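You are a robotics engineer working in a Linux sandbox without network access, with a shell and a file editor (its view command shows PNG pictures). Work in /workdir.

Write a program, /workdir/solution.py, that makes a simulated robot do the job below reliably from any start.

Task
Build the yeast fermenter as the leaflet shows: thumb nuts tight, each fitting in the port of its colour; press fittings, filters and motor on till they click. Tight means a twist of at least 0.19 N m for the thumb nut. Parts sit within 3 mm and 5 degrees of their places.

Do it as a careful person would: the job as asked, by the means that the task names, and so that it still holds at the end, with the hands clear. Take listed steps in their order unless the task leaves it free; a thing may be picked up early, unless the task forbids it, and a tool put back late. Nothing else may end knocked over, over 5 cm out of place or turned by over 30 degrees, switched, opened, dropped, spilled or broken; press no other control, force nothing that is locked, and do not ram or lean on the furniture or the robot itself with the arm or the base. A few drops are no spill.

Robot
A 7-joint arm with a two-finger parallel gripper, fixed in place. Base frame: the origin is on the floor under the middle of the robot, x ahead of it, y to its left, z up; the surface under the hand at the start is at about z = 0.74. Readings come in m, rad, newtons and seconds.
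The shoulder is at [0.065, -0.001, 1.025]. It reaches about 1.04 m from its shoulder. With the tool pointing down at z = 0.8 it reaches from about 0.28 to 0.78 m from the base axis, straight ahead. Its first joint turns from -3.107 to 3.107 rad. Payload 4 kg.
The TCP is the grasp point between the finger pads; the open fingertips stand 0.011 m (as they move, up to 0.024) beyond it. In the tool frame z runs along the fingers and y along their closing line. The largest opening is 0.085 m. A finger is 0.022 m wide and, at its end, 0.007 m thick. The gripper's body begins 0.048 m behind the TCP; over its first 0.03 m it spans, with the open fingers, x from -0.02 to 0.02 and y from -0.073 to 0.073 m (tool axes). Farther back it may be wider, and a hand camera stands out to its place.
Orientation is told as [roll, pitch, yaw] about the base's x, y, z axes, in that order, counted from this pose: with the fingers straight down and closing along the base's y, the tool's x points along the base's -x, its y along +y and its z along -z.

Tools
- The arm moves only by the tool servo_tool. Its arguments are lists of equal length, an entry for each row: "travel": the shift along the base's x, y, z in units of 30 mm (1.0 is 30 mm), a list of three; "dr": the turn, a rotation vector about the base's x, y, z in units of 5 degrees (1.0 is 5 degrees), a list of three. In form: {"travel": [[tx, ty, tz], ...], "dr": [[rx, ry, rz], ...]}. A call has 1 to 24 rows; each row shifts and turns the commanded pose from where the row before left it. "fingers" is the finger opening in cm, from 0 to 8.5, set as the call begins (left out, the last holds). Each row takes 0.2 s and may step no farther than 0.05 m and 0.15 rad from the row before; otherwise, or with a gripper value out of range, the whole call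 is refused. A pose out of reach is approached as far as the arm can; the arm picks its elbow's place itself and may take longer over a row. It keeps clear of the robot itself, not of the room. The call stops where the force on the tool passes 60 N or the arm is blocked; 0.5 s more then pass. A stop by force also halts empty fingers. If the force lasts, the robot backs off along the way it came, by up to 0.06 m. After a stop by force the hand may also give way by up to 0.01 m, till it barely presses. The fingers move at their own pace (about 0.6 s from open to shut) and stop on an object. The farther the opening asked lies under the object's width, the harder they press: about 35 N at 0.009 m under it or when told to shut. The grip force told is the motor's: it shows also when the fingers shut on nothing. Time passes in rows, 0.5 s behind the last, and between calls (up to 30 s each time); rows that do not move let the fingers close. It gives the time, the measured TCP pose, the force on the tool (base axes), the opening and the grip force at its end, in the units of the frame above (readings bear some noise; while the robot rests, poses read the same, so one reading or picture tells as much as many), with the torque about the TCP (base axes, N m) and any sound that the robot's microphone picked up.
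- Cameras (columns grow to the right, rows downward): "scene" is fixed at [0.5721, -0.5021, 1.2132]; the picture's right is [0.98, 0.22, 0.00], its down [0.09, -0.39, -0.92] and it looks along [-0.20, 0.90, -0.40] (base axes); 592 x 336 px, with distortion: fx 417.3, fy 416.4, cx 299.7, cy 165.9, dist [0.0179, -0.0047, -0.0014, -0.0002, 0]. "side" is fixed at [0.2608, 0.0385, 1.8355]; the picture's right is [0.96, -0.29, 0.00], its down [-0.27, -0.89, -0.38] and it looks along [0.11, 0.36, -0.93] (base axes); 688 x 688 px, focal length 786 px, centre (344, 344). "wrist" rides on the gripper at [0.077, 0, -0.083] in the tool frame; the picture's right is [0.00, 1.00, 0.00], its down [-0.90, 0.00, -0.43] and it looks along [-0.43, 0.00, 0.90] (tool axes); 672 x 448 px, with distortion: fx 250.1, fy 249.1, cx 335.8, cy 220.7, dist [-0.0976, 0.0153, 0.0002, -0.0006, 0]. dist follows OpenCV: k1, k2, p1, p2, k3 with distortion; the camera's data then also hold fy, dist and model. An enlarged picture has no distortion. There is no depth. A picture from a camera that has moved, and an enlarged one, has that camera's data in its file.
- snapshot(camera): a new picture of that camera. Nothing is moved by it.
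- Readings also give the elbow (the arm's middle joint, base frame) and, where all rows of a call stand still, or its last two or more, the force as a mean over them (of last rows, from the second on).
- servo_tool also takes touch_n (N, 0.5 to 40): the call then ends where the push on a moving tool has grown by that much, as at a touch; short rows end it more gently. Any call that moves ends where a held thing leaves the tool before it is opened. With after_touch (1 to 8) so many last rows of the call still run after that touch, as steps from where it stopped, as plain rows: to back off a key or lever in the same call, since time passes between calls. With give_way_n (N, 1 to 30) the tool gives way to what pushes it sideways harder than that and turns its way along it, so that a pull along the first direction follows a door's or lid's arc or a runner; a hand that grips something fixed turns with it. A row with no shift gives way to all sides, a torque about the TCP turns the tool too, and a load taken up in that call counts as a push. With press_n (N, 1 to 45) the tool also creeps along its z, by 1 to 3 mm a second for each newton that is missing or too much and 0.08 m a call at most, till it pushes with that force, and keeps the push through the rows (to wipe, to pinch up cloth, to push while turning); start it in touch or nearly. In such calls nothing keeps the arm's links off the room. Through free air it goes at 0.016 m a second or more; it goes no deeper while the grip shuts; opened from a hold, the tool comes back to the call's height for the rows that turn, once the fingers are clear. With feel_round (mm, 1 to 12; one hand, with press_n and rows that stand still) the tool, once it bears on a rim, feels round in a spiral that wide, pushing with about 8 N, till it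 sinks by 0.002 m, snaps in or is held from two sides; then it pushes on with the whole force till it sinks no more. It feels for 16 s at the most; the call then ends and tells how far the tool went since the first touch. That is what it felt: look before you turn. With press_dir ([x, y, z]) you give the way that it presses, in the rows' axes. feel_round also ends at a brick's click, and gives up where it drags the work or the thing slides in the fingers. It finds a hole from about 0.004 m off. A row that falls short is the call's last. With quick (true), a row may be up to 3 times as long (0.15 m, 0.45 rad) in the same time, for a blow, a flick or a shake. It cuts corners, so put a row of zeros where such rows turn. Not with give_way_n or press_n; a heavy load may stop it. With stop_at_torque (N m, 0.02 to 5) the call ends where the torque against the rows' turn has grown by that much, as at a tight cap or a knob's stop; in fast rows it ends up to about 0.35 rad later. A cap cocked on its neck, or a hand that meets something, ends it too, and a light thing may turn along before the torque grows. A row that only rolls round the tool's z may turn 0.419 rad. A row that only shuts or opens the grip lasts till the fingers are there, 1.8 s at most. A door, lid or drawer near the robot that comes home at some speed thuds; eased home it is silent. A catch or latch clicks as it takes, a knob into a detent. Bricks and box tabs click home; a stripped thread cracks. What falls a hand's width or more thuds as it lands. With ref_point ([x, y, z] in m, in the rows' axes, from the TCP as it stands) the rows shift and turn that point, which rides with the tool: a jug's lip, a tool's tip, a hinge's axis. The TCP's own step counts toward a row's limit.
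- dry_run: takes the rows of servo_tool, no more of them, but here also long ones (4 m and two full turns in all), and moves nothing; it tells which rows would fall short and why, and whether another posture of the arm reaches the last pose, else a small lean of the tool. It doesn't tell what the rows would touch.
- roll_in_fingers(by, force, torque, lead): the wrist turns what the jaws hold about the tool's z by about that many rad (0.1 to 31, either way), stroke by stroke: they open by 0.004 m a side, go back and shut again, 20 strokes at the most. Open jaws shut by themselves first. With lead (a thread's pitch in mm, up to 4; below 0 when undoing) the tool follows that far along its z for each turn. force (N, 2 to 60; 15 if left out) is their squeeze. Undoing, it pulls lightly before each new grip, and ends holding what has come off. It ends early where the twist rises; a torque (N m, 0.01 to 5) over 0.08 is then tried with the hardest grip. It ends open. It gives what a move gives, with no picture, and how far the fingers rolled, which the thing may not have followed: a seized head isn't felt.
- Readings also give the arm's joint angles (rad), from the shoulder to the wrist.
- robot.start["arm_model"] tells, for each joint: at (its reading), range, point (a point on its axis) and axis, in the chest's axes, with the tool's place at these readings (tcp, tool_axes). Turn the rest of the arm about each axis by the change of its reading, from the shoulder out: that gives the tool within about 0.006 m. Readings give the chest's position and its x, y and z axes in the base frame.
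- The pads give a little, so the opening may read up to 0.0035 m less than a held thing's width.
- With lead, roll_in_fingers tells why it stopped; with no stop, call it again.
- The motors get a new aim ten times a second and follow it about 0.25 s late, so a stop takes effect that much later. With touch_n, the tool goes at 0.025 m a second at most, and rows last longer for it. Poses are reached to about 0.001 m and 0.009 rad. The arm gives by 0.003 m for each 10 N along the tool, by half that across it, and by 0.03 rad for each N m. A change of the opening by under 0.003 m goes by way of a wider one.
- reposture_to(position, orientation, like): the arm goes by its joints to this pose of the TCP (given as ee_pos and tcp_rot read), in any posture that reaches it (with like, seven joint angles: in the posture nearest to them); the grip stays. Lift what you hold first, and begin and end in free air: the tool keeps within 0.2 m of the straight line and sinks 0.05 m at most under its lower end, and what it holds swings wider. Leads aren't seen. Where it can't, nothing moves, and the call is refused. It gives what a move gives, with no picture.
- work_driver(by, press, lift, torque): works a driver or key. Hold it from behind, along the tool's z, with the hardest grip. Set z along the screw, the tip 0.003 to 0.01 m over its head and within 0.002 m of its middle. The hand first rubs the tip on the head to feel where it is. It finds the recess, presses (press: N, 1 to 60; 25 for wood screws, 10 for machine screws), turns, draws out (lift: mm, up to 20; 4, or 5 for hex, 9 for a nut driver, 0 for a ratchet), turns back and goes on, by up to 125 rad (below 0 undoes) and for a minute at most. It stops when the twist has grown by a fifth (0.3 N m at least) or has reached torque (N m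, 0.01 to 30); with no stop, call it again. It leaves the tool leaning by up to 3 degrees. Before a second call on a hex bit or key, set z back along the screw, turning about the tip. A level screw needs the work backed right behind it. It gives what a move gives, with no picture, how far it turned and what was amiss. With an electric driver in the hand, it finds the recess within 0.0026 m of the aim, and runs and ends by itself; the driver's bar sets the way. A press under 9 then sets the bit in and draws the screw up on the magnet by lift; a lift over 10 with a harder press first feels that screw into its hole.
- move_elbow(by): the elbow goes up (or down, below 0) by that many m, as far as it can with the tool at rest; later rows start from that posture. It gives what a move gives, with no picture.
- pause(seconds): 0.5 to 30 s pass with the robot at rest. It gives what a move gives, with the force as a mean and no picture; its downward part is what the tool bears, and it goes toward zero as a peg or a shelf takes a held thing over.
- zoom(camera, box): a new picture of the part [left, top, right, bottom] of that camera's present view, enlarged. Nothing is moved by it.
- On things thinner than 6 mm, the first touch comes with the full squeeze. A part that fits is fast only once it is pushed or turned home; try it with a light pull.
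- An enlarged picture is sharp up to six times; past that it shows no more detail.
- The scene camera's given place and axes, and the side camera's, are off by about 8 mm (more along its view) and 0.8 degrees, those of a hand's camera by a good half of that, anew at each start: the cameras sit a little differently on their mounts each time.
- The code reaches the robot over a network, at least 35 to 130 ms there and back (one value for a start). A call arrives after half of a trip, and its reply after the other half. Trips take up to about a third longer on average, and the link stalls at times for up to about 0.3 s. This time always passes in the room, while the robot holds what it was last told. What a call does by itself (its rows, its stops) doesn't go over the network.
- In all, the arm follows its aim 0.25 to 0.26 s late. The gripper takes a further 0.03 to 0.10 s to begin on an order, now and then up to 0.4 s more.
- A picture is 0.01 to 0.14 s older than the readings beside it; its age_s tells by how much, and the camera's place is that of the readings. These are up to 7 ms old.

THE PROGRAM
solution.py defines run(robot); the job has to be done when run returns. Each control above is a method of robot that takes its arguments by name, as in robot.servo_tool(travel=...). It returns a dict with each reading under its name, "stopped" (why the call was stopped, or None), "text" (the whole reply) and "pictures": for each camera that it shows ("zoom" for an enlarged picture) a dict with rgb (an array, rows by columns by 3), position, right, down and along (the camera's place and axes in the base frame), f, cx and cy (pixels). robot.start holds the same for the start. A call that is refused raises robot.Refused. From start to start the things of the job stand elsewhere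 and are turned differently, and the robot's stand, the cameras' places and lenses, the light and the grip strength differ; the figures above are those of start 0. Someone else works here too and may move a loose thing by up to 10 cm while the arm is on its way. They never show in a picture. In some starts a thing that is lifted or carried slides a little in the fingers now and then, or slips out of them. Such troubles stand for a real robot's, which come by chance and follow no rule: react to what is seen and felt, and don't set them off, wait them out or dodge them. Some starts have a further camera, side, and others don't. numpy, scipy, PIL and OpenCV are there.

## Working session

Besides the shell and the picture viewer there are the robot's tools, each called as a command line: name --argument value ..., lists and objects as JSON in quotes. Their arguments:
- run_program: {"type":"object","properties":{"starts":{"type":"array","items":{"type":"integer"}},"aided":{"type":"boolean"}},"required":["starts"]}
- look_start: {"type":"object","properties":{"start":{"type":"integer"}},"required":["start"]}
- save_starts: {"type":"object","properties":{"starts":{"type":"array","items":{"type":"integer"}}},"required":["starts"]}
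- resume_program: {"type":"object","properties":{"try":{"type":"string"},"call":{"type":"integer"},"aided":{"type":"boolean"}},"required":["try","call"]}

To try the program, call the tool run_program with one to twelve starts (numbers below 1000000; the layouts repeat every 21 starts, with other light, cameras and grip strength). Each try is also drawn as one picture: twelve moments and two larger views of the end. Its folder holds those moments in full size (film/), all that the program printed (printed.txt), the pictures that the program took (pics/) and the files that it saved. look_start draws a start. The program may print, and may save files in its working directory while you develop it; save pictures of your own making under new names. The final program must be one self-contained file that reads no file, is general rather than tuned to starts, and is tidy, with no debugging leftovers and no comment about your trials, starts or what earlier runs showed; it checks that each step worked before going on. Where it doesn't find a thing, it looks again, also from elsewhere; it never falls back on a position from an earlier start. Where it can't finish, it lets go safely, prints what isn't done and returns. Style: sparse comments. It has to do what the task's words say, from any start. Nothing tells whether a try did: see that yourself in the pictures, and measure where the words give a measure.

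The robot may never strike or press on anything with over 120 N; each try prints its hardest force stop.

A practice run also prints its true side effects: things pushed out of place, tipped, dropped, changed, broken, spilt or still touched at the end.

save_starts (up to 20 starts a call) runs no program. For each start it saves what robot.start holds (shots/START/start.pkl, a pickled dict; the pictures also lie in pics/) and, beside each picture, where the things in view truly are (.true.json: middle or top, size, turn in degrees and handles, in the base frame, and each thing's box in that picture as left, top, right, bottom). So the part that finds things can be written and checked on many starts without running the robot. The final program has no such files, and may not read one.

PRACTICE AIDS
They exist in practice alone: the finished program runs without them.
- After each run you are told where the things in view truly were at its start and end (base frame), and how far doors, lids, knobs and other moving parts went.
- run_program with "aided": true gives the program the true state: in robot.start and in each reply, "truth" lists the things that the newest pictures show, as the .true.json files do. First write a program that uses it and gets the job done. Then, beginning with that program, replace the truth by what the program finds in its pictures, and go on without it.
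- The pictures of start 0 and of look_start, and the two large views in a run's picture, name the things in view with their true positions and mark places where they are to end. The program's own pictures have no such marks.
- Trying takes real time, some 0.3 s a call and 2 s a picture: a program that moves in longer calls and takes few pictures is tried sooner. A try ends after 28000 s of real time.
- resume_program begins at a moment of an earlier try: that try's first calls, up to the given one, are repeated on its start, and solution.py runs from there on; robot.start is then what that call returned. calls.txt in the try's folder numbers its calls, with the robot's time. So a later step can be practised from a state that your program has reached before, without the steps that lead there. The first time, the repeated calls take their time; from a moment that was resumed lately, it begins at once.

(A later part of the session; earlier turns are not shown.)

View /workdir/dev/o.png

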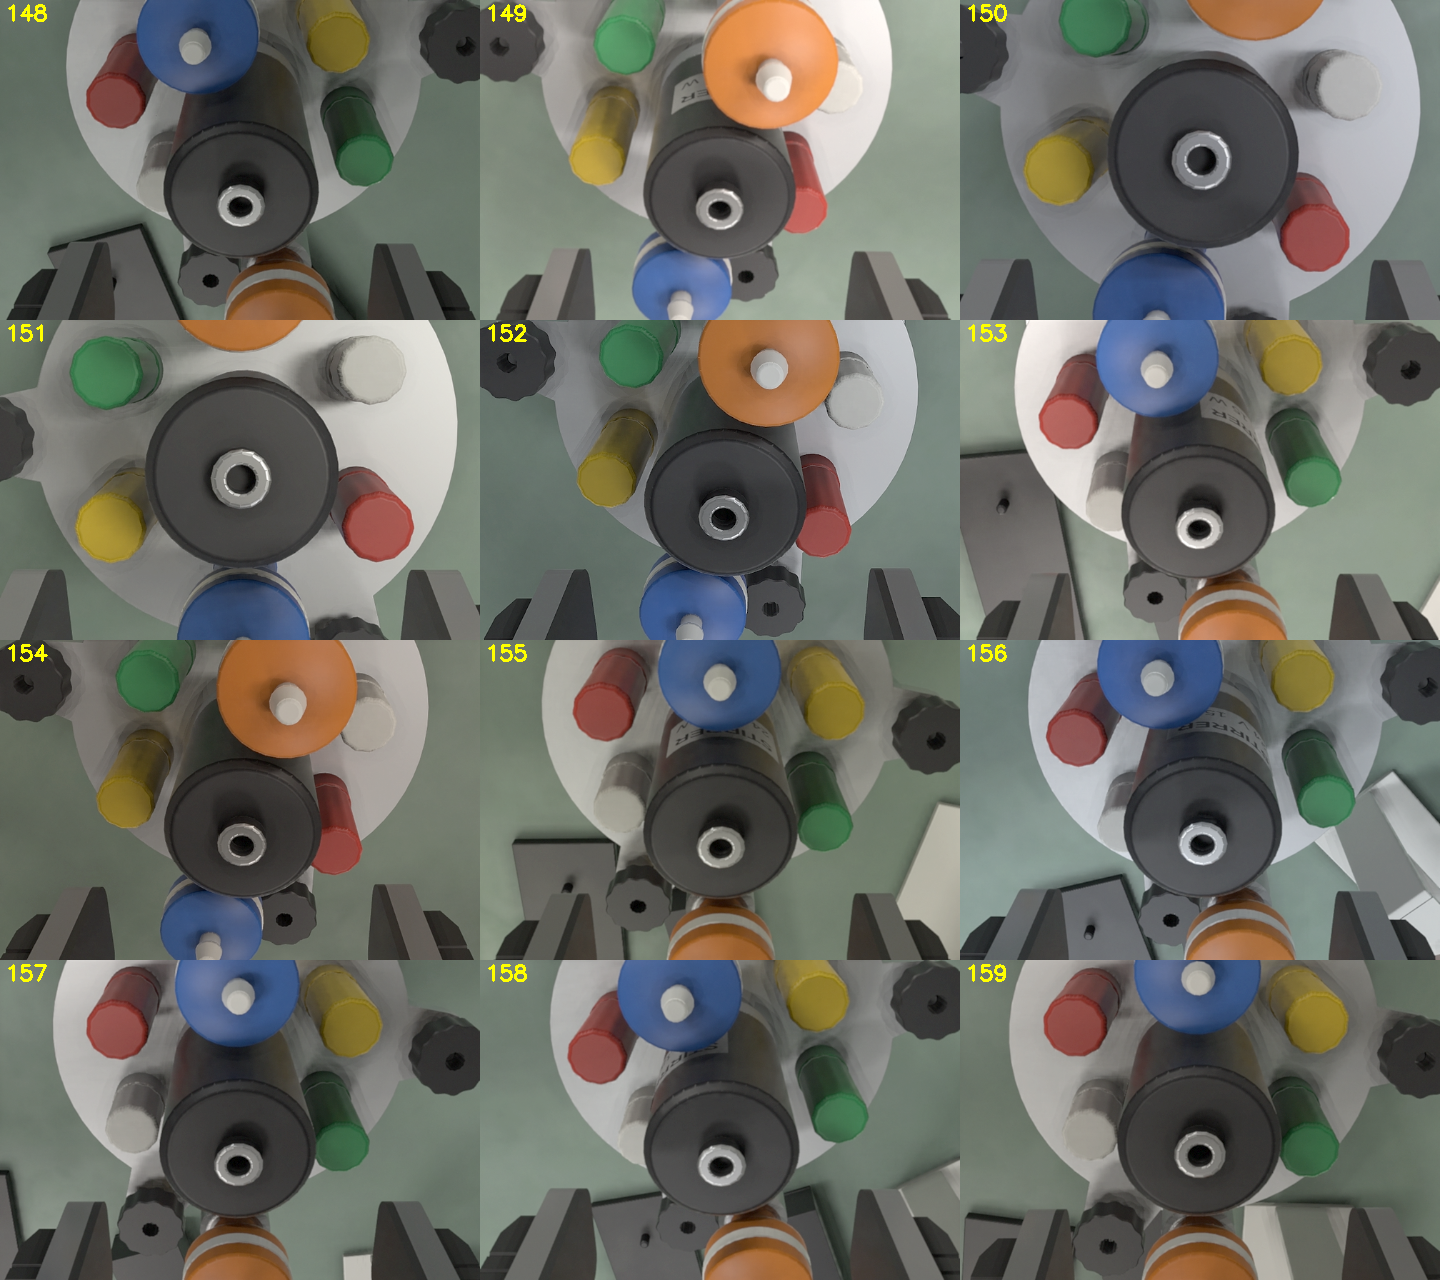

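View /workdir/runs/030_start150/film.png

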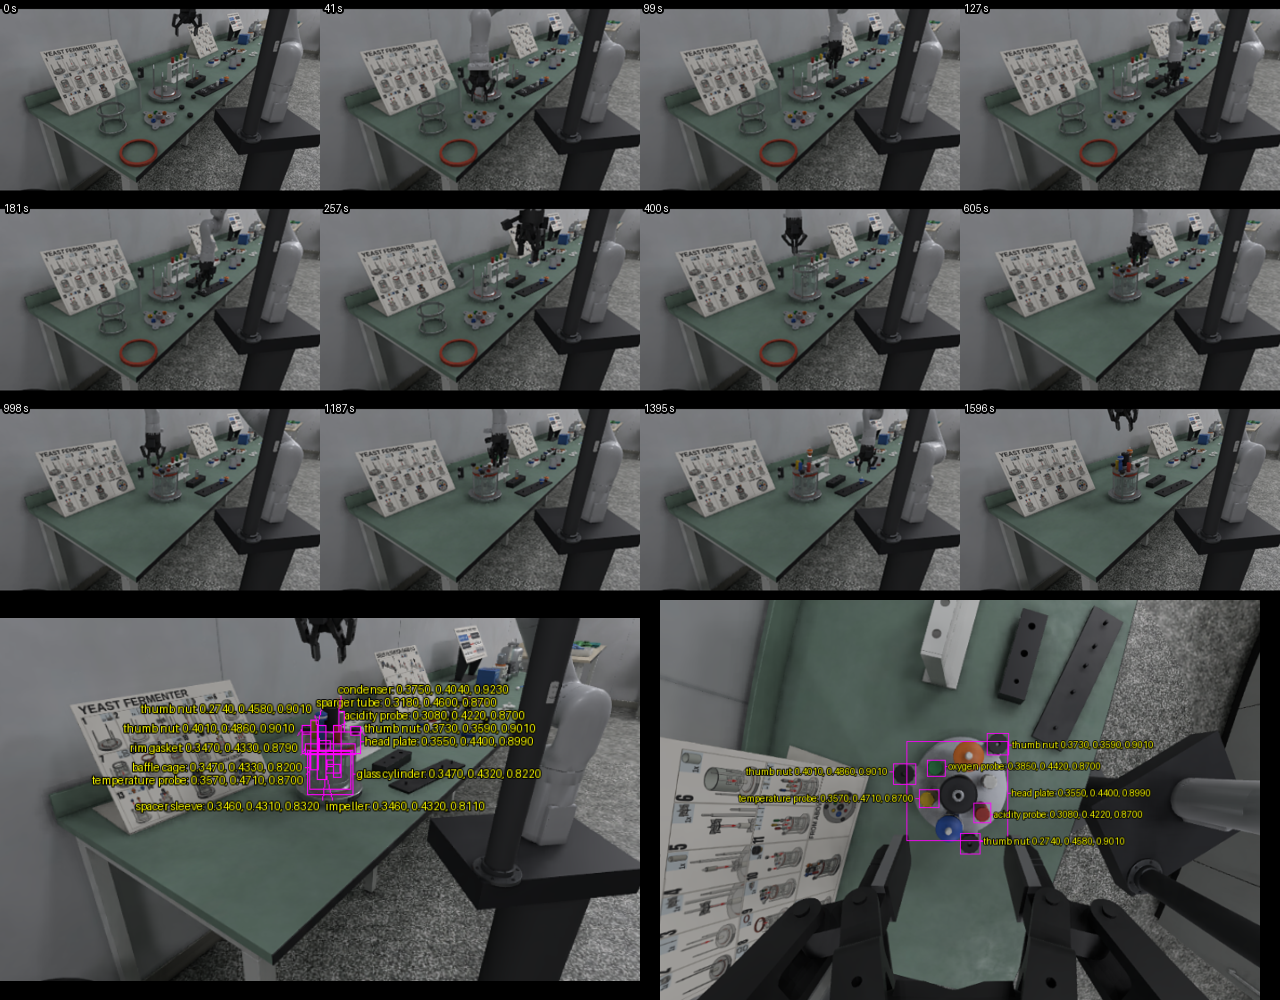

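```bash
cd /workdir && head -5 runs/030_start151/calls.txt; for s in 148 149 150 151 152 153 154 155 156 157 158 159; do echo -n "$s: "; awk '{print $2,$3,$4}' runs/030_start$s/calls.txt | grep -oE '(servo_tool|snapshot|zoom|dry_run|roll_in_fingers|reposture_to|pause|move_elbow)' | sort | uniq -c | tr '\n' ' '; echo; done; sed -n '/^class Job/,$p' solution.py | sed -n 1,330p
```

```text
1 7.8 s reposture_to
2 9.5 s servo_tool
3 9.6 s zoom
4 9.7 s zoom
5 13.9 s servo_tool
148:       1 move_elbow       1 reposture_to      12 roll_in_fingers     323 servo_tool     123 zoom 
149:       3 move_elbow       1 reposture_to      12 roll_in_fingers     331 servo_tool     108 zoom 
150:       4 move_elbow       1 reposture_to      12 roll_in_fingers     381 servo_tool     155 zoom 
151:       1 move_elbow       1 reposture_to      12 roll_in_fingers     345 servo_tool     129 zoom 
152:       5 move_elbow       1 reposture_to      15 roll_in_fingers     381 servo_tool     136 zoom 
153:       1 reposture_to      12 roll_in_fingers     309 servo_tool     101 zoom 
154:       2 move_elbow       1 reposture_to      12 roll_in_fingers     302 servo_tool     100 zoom 
155:       1 move_elbow       1 reposture_to      12 roll_in_fingers     296 servo_tool     100 zoom 
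156:       2 move_elbow       1 reposture_to      12 roll_in_fingers     322 servo_tool     105 zoom 
157:       5 move_elbow       1 reposture_to      12 roll_in_fingers     314 servo_tool     106 zoom 
158:       5 move_elbow       1 reposture_to      12 roll_in_fingers     326 servo_tool     140 zoom 
159:       3 move_elbow       1 reposture_to      12 roll_in_fingers     305 servo_tool     100 zoom 
class Job(Bench):
    def __init__(self, robot):
        super().__init__(robot)
        self.grip, self.seat, self.lost_at, self.failed = None, None, None, []

    def plan_grip(self, part):
        def best(grips):
            misses = [(grip, sum(np.trace(grip.hand.R.T @ R) > 2.85 for R in self.failed)) for grip in grips]
            return self.choose([grip._replace(cost=grip.cost + 60 * n) for grip, n in misses], part, max(part.sunk + 12, 55))

        return (not self.failed and best(part.grips())) or best([*part.grips(), *part.pinches()])

    def reach_for(self, part):
        """Brings the open fingers round the part."""
        for _ in range(3):
            if part.pose is None:
                self.search(part, self.middle if self.lost_at is None else self.lost_at)
            self.unseen = []
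            self.lost_at = part.pose.p
            if grip := self.plan_grip(part):
                self.travel(grip.hand.backed(part.depth_in(grip.hand) + 30), grip.opening)
                part.pose = self.measure(part, 9) or self.measure(part, 9, all_round=True)
                if grip := part.pose and self.plan_grip(part):
                    return self.enclose(part, grip)
            part.pose = None
        raise Hopeless(f"there is no way to get at the {part.name}")

    def enclose(self, part, grip):
        self.grip, hand, depth = grip, grip.hand, part.depth_in(grip.hand) + 4
        self.travel(hand.backed(depth), grip.opening)
        if not self.arm.is_at(hand.backed(depth), 6) or self.arm.descend(depth, 8, hand.R[:, 2]):
            self.failed.append(hand.R)
            raise Trouble(f"the fingers do not get round the {part.name}")

    def holding(self):
        if self.grip.makeshift:
            return 1 < self.arm.opening < self.grip.opening - 3
        width = self.held.width
        return max(width - 5.0, 0.7) < self.arm.opening < width + (5 if self.held.off else 2.5)

    def check_hold(self):
        if not self.holding():
            raise Trouble(f"the {self.held.name} has left the fingers")

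    def pick(self, part):
        arm = self.arm
        self.reach_for(part)
        arm.fingers(0)
        part.pose = min(part.alike(), key=lambda pose: pose.R[:, 2] @ arm.hand.R[:, 2])
        self.held, self.in_hand, self.sag = part, arm.hand.inv() @ part.pose, 12.0 * (part.model in (GLASS, CAGE))
        if not self.grip.makeshift:
            self.in_hand.p[1] = np.sign(self.in_hand.p[1]) * part.off
        if self.holding():
            stopped = arm.line(arm.aim.raised(part.sunk + 15), step=20)
            self.check_hold()
            if not stopped and np.linalg.norm(arm.reply["ft_torque"]) < 0.42:
                self.failed = []
                return
            arm.descend(max(arm.aim.p[2] - self.grip.hand.p[2], 0.5), 3)
        self.held = None
        self.failed.append(arm.aim.R)
        arm.fingers(self.grip.opening)
        raise Trouble(f"the {part.name} does not come along")

    @property
    def carried(self):
        return self.arm.hand @ self.in_hand

    def measure_held(self):
        """Finds how the part sits in the fingers; where it does not, `sag` allows for its hanging lower."""
        self.check_hold()
        part, first = self.held, None
        near = grid((2, 1), None, (10, 1), None, (0.1, 0.02), (0.3, 0.02) if part is self.plate else None)
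        far = grid((14, 1), None, (24, 1), None, (0.5, 0.025), None)
        for margin, changes in ((9, near), (35, far)):
            view = self.arm.view_of(part.bounds(self.carried, margin))
            spread = [0.5, 0.4, 4, 0.03 if part.off else 0.004, 0.03, 0.1 if part.period or part.off else 0]
            pivot = view.hand([0, 0, fingertips(part.width) - part.pad])
            axes = axes_round(view.hand.R[:, 1], UP)
            freedom = Freedom(view.hand @ self.in_hand, np.multiply(spread, margin / 9), axes, pivot)
            found, share = fit([view], part.model, freedom, changes)
            if share > 0.47 or (share > 0.33 and first and abs(found.p - first.p).max() < 2):
                self.in_hand = view.hand.inv() @ found
                return
            first = found
        self.sag = 30.0
        raise BadGrip(f"the {part.name} is not in the fingers as it should be")

    def hand_for(self, pose):
        return pose @ self.in_hand.inv()

    def placing(self, pose, cost=0.0):
        return Choice(self.hand_for(pose), self.grip.opening, cost)

    def bring(self, seat, clear, stop=0.0):
        """Holds the part `clear` over its seat; gives the seat, turned as suits the hand."""
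        part = self.held
        yaws = np.arange(0, 2 * np.pi - 0.01, part.period if part.model in (PLATE, CAGE) else np.pi / 12)
        for _ in range(3):
            place = self.choose([self.placing(seat @ Pose(stop * UP, turn(yaw))) for yaw in yaws], lift=clear - stop)
            if place is None or self.grip.makeshift or self.in_hand.lean < np.pi - SLANT:
                break
            self.seat = (place.hand @ self.in_hand).raised(-stop)
            self.travel(self.hand_for(self.seat.raised(clear)))
            self.measure_held()
            if self.carried.lean < 0.12:
                return self.seat if part.period else Pose(seat.p, seat.R @ turn(wrap(self.carried.yaw - seat.yaw)))
        raise BadGrip(f"the {part.name} cannot be set in its place with this grip")

    def height_over(self, seat):
        return self.carried.p[2] - seat.p[2]

    def insert(self, seat, gate, to, arrived):
        """Lowers the part toward `to`, through a narrow place at `gate`; both are heights over the seat.

        Where the part is stopped before it has arrived, it is measured anew and tried a little to the side.
        """
        part, arm = self.held, self.arm
        tolerance = 0.7 if part.off or part.model in (PLATE, MOTOR) else 1.2
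        arm.heard = ""
        for offset in ROUND_ABOUT:
            arm.settle_at(self.hand_for(seat.shifted(offset).raised(gate + 2.5)), tolerance)
            self.check_hold()
            arm.descend(self.height_over(seat) - to, 5 if part.off else 10)
            self.check_hold()
            if arrived():
                return
            arm.line(arm.aim.raised(gate + 8 - self.height_over(seat)), step=20, rest=3)
            self.measure_held()
        raise BadGrip(f"the {part.name} does not go down")

    def let_go(self, pose, sunk=0.0, placed=True):
        part, self.held = self.held, None
        self.arm.fingers(self.grip.opening)
        part.rest(pose, sunk, placed)
        self.arm.line(self.arm.aim.backed(max(part.depth_in(self.arm.aim), 10) + 30), step=25, rest=3)

    def check_seated(self, part, allowed=3.0):
        """Gives the height over the bench at which the part is seen."""
        for all_round in (False, True):
            pose = self.measure(part, 2.0 if all_round else 0.2, 8.0, all_round)
            if pose and pose.p[2] - part.pose.p[2] < allowed + (not all_round):
                return pose.p[2] - BENCH
        self.lost_at, part.pose, part.placed = part.pose.p, pose, False
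        raise Trouble(f"the {part.name} is not in its place")

    def free_spots(self, part):
        """Ways to put the held part on the bare bench: best upright, else lying so that it is easy to grip."""
        model, obstacles = part.model, self.obstacles()
        x, y, z = FINGERS_DOWN @ self.in_hand.R[:, 2]
        tilts = [wrap(side * lean - np.arctan2(x, z)) for lean in {*part.leans, part.pose.lean} for side in (1, -1)]
        tilts = [0.0] if abs(y) > 0.7 else [tilt for tilt in tilts if -SLANT < tilt < STEEPEST + 0.1]
        for spot, tilt, yaw in product(self.last_map.clearings(model.radius + 12), tilts, np.arange(12) * np.pi / 6):
            pose = model.resting(spot, hand_axes(yaw, tilt) @ self.in_hand.R)
            room = min(self.last_map.room_round(part.bounds(pose, 0)), clearance(part.bounds(pose, 0), obstacles))
            if room > 8:
                short = np.clip(BENCH + 2.5 - self.hand_for(pose)(hand_cloud(round(self.arm.opening)))[:, 2].min(), 0, 8)
                next_grip = part.grip(Pose(pose.p, leaning(pose)), 0, -min(pose.lean, max(0.73, pose.lean - 0.84)))
                awkward = min(strain(next_grip, part.opening, obstacles, 55), 200)
                yield self.placing(pose.raised(short), 100 * pose.lean + 4 * short - room + awkward)

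    def set_down(self):
        """Puts the held part back in its stand, else on a free spot, else where it was."""
        part = self.held
        homeward = part.home and not self.grip.makeshift and self.in_hand.lean > np.pi - STEEPEST
        homes = [self.placing(part.home @ Pose(R=turn(yaw))) for yaw in np.arange(24) * np.pi / 12 if homeward]
        if place := self.choose(homes, lift=part.stand):
            pose, sunk = place.hand @ self.in_hand, part.sunk_at(part.home.p)
            with suppress(BadGrip):
                self.travel(place.hand.raised(sunk + 14 + self.sag))
                self.measure_held()
                self.insert(pose, sunk, -4, lambda: self.height_over(pose) < 5)
                return self.let_go(pose, sunk, placed=False)
        place = self.choose([*self.free_spots(part), *[self.placing(part.pose, 600)] * (not part.sunk)], lift=20)
        if place is None:
            raise Trouble(f"there is no place to put the {part.name} down")
        self.travel(place.hand.raised(20 + self.sag))
        self.arm.descend(21 + self.sag, 3)
        self.let_go(part.evened(place.hand @ self.in_hand), placed=False)

    def centre_on(self, seat):
        """Lifts a part that has play in its seat a little, and sets it down anew, till it lies in the middle."""
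        for _ in range(4):
            if gap(self.carried.p, seat.p) < 0.8:
                return
            self.arm.settle_at(self.hand_for(seat.raised(2)), 0.5)
            self.arm.descend(6, 5)
            self.check_hold()

    def stack(self, part, height, gate, stop):
        """Sets the part over the base's middle; the fingers can follow it down to `stop` over its seat."""
        seat = self.base.pose.raised(height)
        if toward_glass := {CAGE: 1.0, GASKET: 0.5}.get(part.model):
            seat = seat.shifted(toward_glass * (self.glass.pose.p - seat.p) * [1, 1, 0])
        seat = self.bring(seat, max(gate, 30) + 14 if part.model is SHAFT else STACK_TOP + 14 + self.sag - height, stop)
        self.insert(seat, gate, stop or -4, lambda: self.height_over(seat) < stop + 4)
        if part.model in (GLASS, GASKET):
            self.centre_on(seat)
        self.let_go(seat)
        self.check_seated(part)
        if part.model in (GLASS, CAGE):
            self.glass.pose = self.measure(self.glass, 3.0) or self.glass.pose

    def resists_pull(self):
        return self.arm.follow([self.arm.aim.raised(k / 2) for k in range(1, 13)], touch_n=3)

    def start_nut(self, part, stud):
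        seat = self.bring(self.base.pose @ Pose(stud + NUT_START * UP), 16.5)
        self.insert(seat, 2.5, NUT_SEAT - NUT_START, self.resists_pull)
        self.let_go(seat)
        self.check_seated(part)

    def screw(self, part, by):
        """Turns a nut down its stud; gives how far it went before it came tight on the plate, or None."""
        arm, rolled, tight = self.arm, 0.0, False
        grip = self.choose([grip for grip in part.grips() if grip.hand.lean > np.pi - 0.01], part)
        if grip is None:
            raise Trouble(f"there is no way to reach the {part.name}")
        self.enclose(part, grip)
        while rolled < by - 1 and not tight:
            reply = arm.call("roll_in_fingers", by=min(by - rolled, 31.0), force=15, torque=NUT_TORQUE, lead=1.0)
            arm.aim = arm.hand
            rolled += max(abs(reply["fingers rolled"]), 0.2)
            tight = "torque asked" in (reply["stopped"] or "")
        self.held = part
        self.let_go(Pose([*part.pose.p[:2], max(part.pose.p[2] - rolled / (2 * np.pi), BENCH + NUT_SEAT)]))
        height = self.check_seated(part, 8.0)
        if BENCH + height > part.pose.p[2] + 2.5:
            part.pose = Pose([*part.pose.p[:2], BENCH + height])
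        return rolled if tight and height < NUT_SEAT + 3.5 else None

    def tighten_nuts(self):
        """Runs all nuts down, then tightens them in turn till none moves any more."""
        nuts, firm = list(zip((part for part in self.parts.values() if part.model is NUT), STUDS)), 0
        for nut, stud in nuts[::-1] + nuts * 6:
            try:
                if not nut.placed:
                    self.install(nut.name, self.start_nut, stud)
                rolled = self.screw(nut, 28 if nut.pose.p[2] > BENCH + NUT_START - 0.5 else 15)
            except Hopeless:
                raise
            except Trouble:
                self.arm.line(self.arm.aim.backed(30), step=20)
                self.follow_base()
                rolled = None
            firm = firm + 1 if rolled is not None and rolled < 1.5 else 0
            if firm == 3:
                return
        raise Trouble("the nuts do not come tight")

    def press_on(self, part, below, place, gate):
        arm = self.arm
        seat = self.bring(self.parts[below].pose @ Pose(place), gate + 14)
        self.insert(seat, gate, -4, lambda: "snap" in arm.heard or self.height_over(seat) < 6)
        for force in (12, 20, 26):
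            if "snap" not in arm.heard:
                arm.follow([arm.aim] * 4, press_n=force, press_dir=[0, 0, -1])
        if "snap" not in arm.heard:
            raise BadGrip(f"the {part.name} does not click")
        self.let_go(seat, part.stem)
        self.check_seated(part)

    def recover(self, part, trouble):
        """Draws back after a step that failed; tells if the part has dropped into its place."""
        arm = self.arm
        if self.held and self.holding():
            arm.line(arm.aim.raised(40), step=20)
            if isinstance(trouble, BadGrip):
                self.set_down()
                self.follow_base()
            return False
        if self.held:
            bounds = part.bounds(self.carried, 0)
            self.held, self.lost_at, part.pose = None, self.carried.p, None
            top = bounds[:, 2].max() + min(rise_needed(bounds, self.obstacles(), part.model.size - part.model.height), 0)
            self.unseen = [prism(self.lost_at, self.lost_at, top, part.model.radius + 30)]
        arm.follow([arm.aim] * 4, self.grip.opening if self.grip else None)
        arm.line(arm.aim.backed(50), step=20)
        if part.pose is None and self.seat and gap(self.lost_at, self.seat.p) < 20:
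            part.rest(self.seat, part.stem, True)
            self.check_seated(part)
            self.unseen = []
            return True
        return False

    def install(self, name, step, *where):
        part = self.parts[name]
        self.seat, self.unseen, self.failed = None, [], []
        for attempts_left in range(9, -1, -1):
            try:
                if self.held is not part:
                    self.pick(part)
                return step(part, *where)
            except Trouble as trouble:
                if not attempts_left or isinstance(trouble, Hopeless):
                    raise Hopeless(str(trouble)) from None
                print(f"Trying the {name} again: {trouble}.")
                with suppress(Trouble):
                    if self.recover(part, trouble) and (step != self.press_on or "snap" in self.arm.heard):
                        return

    def withdraw(self):
        """Leaves whatever is held at rest, and takes the hand away."""
        arm = self.arm
        with suppress(Trouble):
            if self.held and self.holding():
                self.set_down()
        with suppress(Trouble):
            if self.held and self.holding():
                arm.descend(arm.hand.p[2] - BENCH, 3)
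            arm.fingers(self.grip.opening if self.held else arm.opening)
            self.held = None
            arm.line(arm.aim.raised(70), step=20, rest=2)

    def measure_plate(self):
        plate = self.plate
        views = self.look_round(plate.bounds(plate.pose, 6), 85, (-0.9, 0.9))
        nuts = [(part.model, part.pose) for part in self.parts.values() if part.model is NUT]
        pose, share = fit(views, PLATE, Freedom(plate.pose, [1, 1, 1, 0.01, 0.01, 0.02]), hiding=nuts)
        if share > plate.trust:
            plate.pose = pose

    def steps(self):
        yield "finding the parts", self.take_stock
        for name, *where in (("shaft", 29.5, 28, 0), ("lower impeller", 63.5, 101, 38), ("spacer", 77.5, 87, 23),
                             ("upper impeller", 105.5, 59, 0), ("glass", 22.3, 8, 0), ("cage", 30, 112, 28),
                             ("gasket", 133.3, 9, 0), ("head plate", 145, 19.5, 0)):
            yield name, partial(self.install, name, self.stack, *where)
        for number, stud in enumerate(STUDS, 1):
            yield f"nut {number}", partial(self.install, f"nut {number}", self.start_nut, stud)
```

```bash
cd /workdir && grep -n roll_in runs/030_start152/calls.txt; echo; grep -n roll_in runs/030_start153/calls.txt; echo; ls runs/030_start151/pics | grep png | sort -n | tail -50 | tr '\n' ' '; echo; ls runs/030_start152/pics | grep png | sort -n | tr '\n' ' '; echo; awk '{t=$2; if (t-p>9) print $0, "dt", t-p; p=t}' runs/030_start152/calls.txt; sed -n '/def steps/,$p' solution.py
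```

```text
275:275 562.6 s roll_in_fingers
276:276 619.1 s roll_in_fingers
283:283 696.9 s roll_in_fingers
284:284 753.9 s roll_in_fingers
291:291 829.6 s roll_in_fingers
292:292 886.6 s roll_in_fingers
299:299 956.1 s roll_in_fingers
305:305 1011.8 s roll_in_fingers
306:306 1039.1 s roll_in_fingers
312:312 1101.6 s roll_in_fingers
319:319 1180.1 s roll_in_fingers
320:320 1194.4 s roll_in_fingers
326:326 1216.7 s roll_in_fingers
332:332 1237.7 s roll_in_fingers
338:338 1257.8 s roll_in_fingers

229:229 477.9 s roll_in_fingers
230:230 535.9 s roll_in_fingers
237:237 610.0 s roll_in_fingers
238:238 667.6 s roll_in_fingers
245:245 742.6 s roll_in_fingers
246:246 799.9 s roll_in_fingers
253:253 868.3 s roll_in_fingers
259:259 933.1 s roll_in_fingers
265:265 992.9 s roll_in_fingers
272:272 1017.9 s roll_in_fingers
278:278 1040.8 s roll_in_fingers
284:284 1059.8 s roll_in_fingers

360_zoom.png 366_zoom.png 371_zoom.png 374_zoom.png 382_zoom.png 390_zoom.png 392_zoom.png 394_zoom.png 396_zoom.png 399_zoom.png 400_zoom.png 402_zoom.png 403_zoom.png 405_zoom.png 406_zoom.png 408_zoom.png 409_zoom.png 411_zoom.png 412_zoom.png 414_zoom.png 415_zoom.png 417_zoom.png 418_zoom.png 421_zoom.png 422_zoom.png 424_zoom.png 426_zoom.png 428_zoom.png 431_zoom.png 434_zoom.png 437_zoom.png 441_zoom.png 449_zoom.png 455_zoom.png 458_zoom.png 464_zoom.png 468_zoom.png 473_zoom.png 475_zoom.png 482_zoom.png 488_zoom.png 491_zoom.png 498_zoom.png 504_zoom.png 506_zoom.png 513_zoom.png 518_zoom.png 521_zoom.png 529_zoom.png 538_zoom.png 
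000_scene.png 000_side.png 000_wrist.png 004_zoom.png 005_zoom.png 008_zoom.png 009_zoom.png 011_zoom.png 012_zoom.png 015_zoom.png 016_zoom.png 018_zoom.png 019_zoom.png 022_zoom.png 023_zoom.png 025_zoom.png 026_zoom.png 029_zoom.png 030_zoom.png 032_zoom.png 033_zoom.png 036_zoom.png 041_zoom.png 043_zoom.png 046_zoom.png 048_zoom.png 051_zoom.png 056_zoom.png 059_zoom.png 061_zoom.png 064_zoom.png 072_zoom.png 078_zoom.png 080_zoom.png 089_zoom.png 096_zoom.png 100_zoom.png 109_zoom.png 116_zoom.png 120_zoom.png 128_zoom.png 135_zoom.png 138_zoom.png 145_zoom.png 153_zoom.png 154_zoom.png 158_zoom.png 166_zoom.png 171_zoom.png 177_zoom.png 182_zoom.png 189_zoom.png 190_zoom.png 192_zoom.png 201_zoom.png 211_zoom.png 213_zoom.png 220_zoom.png 227_zoom.png 229_zoom.png 236_zoom.png 242_zoom.png 249_zoom.png 254_zoom.png 260_zoom.png 265_zoom.png 270_zoom.png 278_zoom.png 280_zoom.png 289_zoom.png 296_zoom.png 298_zoom.png 305_zoom.png 311_zoom.png 320_zoom.png 330_zoom.png 340_zoom.png 348_zoom.png 356_zoom.png 363_zoom.png 372_zoom.png 378_zoom.png 384_zoom.png 391_zoom.png 393_zoom.png 395_zoom.png 397_zoom.png 403_zoom.png 408_zoom.png 410_zoom.png 417_zoom.png 423_zoom.png 425_zoom.png 431_zoom.png 437_zoom.png 439_zoom.png 441_zoom.png 443_zoom.png 447_zoom.png 451_zoom.png 452_zoom.png 455_zoom.png 456_zoom.png 458_zoom.png 459_zoom.png 461_zoom.png 462_zoom.png 464_zoom.png 465_zoom.png 467_zoom.png 468_zoom.png 470_zoom.png 471_zoom.png 473_zoom.png 474_zoom.png 476_zoom.png 480_zoom.png 482_zoom.png 488_zoom.png 491_zoom.png 494_zoom.png 497_zoom.png 506_zoom.png 512_zoom.png 514_zoom.png 521_zoom.png 527_zoom.png 529_zoom.png 536_zoom.png 543_zoom.png 546_zoom.png 553_zoom.png 559_zoom.png 561_zoom.png 568_zoom.png 574_zoom.png 576_zoom.png 584_zoom.png 591_zoom.png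 
43 81.4 s servo_tool dt 22.5
275 562.6 s roll_in_fingers dt 63.3
276 619.1 s roll_in_fingers dt 56.5
283 696.9 s roll_in_fingers dt 65
284 753.9 s roll_in_fingers dt 57
291 829.6 s roll_in_fingers dt 63.2
292 886.6 s roll_in_fingers dt 57
299 956.1 s roll_in_fingers dt 56.9
305 1011.8 s roll_in_fingers dt 45.1
306 1039.1 s roll_in_fingers dt 27.3
312 1101.6 s roll_in_fingers dt 52.8
319 1180.1 s roll_in_fingers dt 64.7
320 1194.4 s roll_in_fingers dt 14.3
326 1216.7 s roll_in_fingers dt 11.6
332 1237.7 s roll_in_fingers dt 12
338 1257.8 s roll_in_fingers dt 11.3
    def steps(self):
        yield "finding the parts", self.take_stock
        for name, *where in (("shaft", 29.5, 28, 0), ("lower impeller", 63.5, 101, 38), ("spacer", 77.5, 87, 23),
                             ("upper impeller", 105.5, 59, 0), ("glass", 22.3, 8, 0), ("cage", 30, 112, 28),
                             ("gasket", 133.3, 9, 0), ("head plate", 145, 19.5, 0)):
            yield name, partial(self.install, name, self.stack, *where)
        for number, stud in enumerate(STUDS, 1):
            yield f"nut {number}", partial(self.install, f"nut {number}", self.start_nut, stud)
        yield "tightening the nuts", self.tighten_nuts
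        yield "measuring the head plate", self.measure_plate
        for name, colour in (("yellow probe", "yellow"), ("green probe", "green"), ("red probe", "red"),
                             ("plug", "white"), ("condenser", "orange"), ("sparger", "blue")):
            stem = self.parts[name].stem
            yield name, partial(self.install, name, self.press_on, "head plate", PORTS[colour] - stem * UP, stem)
        for name, below, height, gate in (("orange filter", "condenser", CONDENSER.height - 10, 10),
                                          ("blue filter", "sparger", SPARGER.height - 10, 10),
                                          ("motor", "head plate", 15.2, 14)):
            yield name, partial(self.install, name, self.press_on, below, height * UP, gate)


def run(robot):
    job = Job(robot)
    steps = list(job.steps())
    for done, (_, step) in enumerate(steps):
        try:
            step()
        except (Trouble, robot.Refused, ValueError) as trouble:
            print(f"Stopped: {trouble}. Not done: {', '.join(name for name, _ in steps[done:])}.")
            break
    else:
        print("The fermenter is built.")
    job.withdraw()
```

```bash
cd /workdir && cat > dev/mont.py <<'E'
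import cv2,sys,numpy as np
ims=[]
for a in sys.argv[1:]:
    run,nums=a.split(':')
    for n in nums.split(','):
        im=cv2.resize(cv2.imread(f'runs/{run}/pics/{int(n):03d}_zoom.png'),(360,240)); im=(255*(im/255.)**0.7).astype(np.uint8)
        cv2.putText(im,run[-3:]+':'+n,(5,20),0,0.6,(0,255,255),2); ims.append(im)
while len(ims)%4: ims.append(0*ims[0])
cv2.imwrite('dev/o2.png',np.vstack([np.hstack(ims[i:i+4]) for i in range(0,len(ims),4)]))
E
python3 dev/mont.py 030_start151:366,371,374,382,390,392,394,396,424,426,428,431,434,437,441,449 030_start152:356,363,372,378,384,391,393,395 030_start152:437,439,441,443,447,476,480,482
```

```text
(no output)
```

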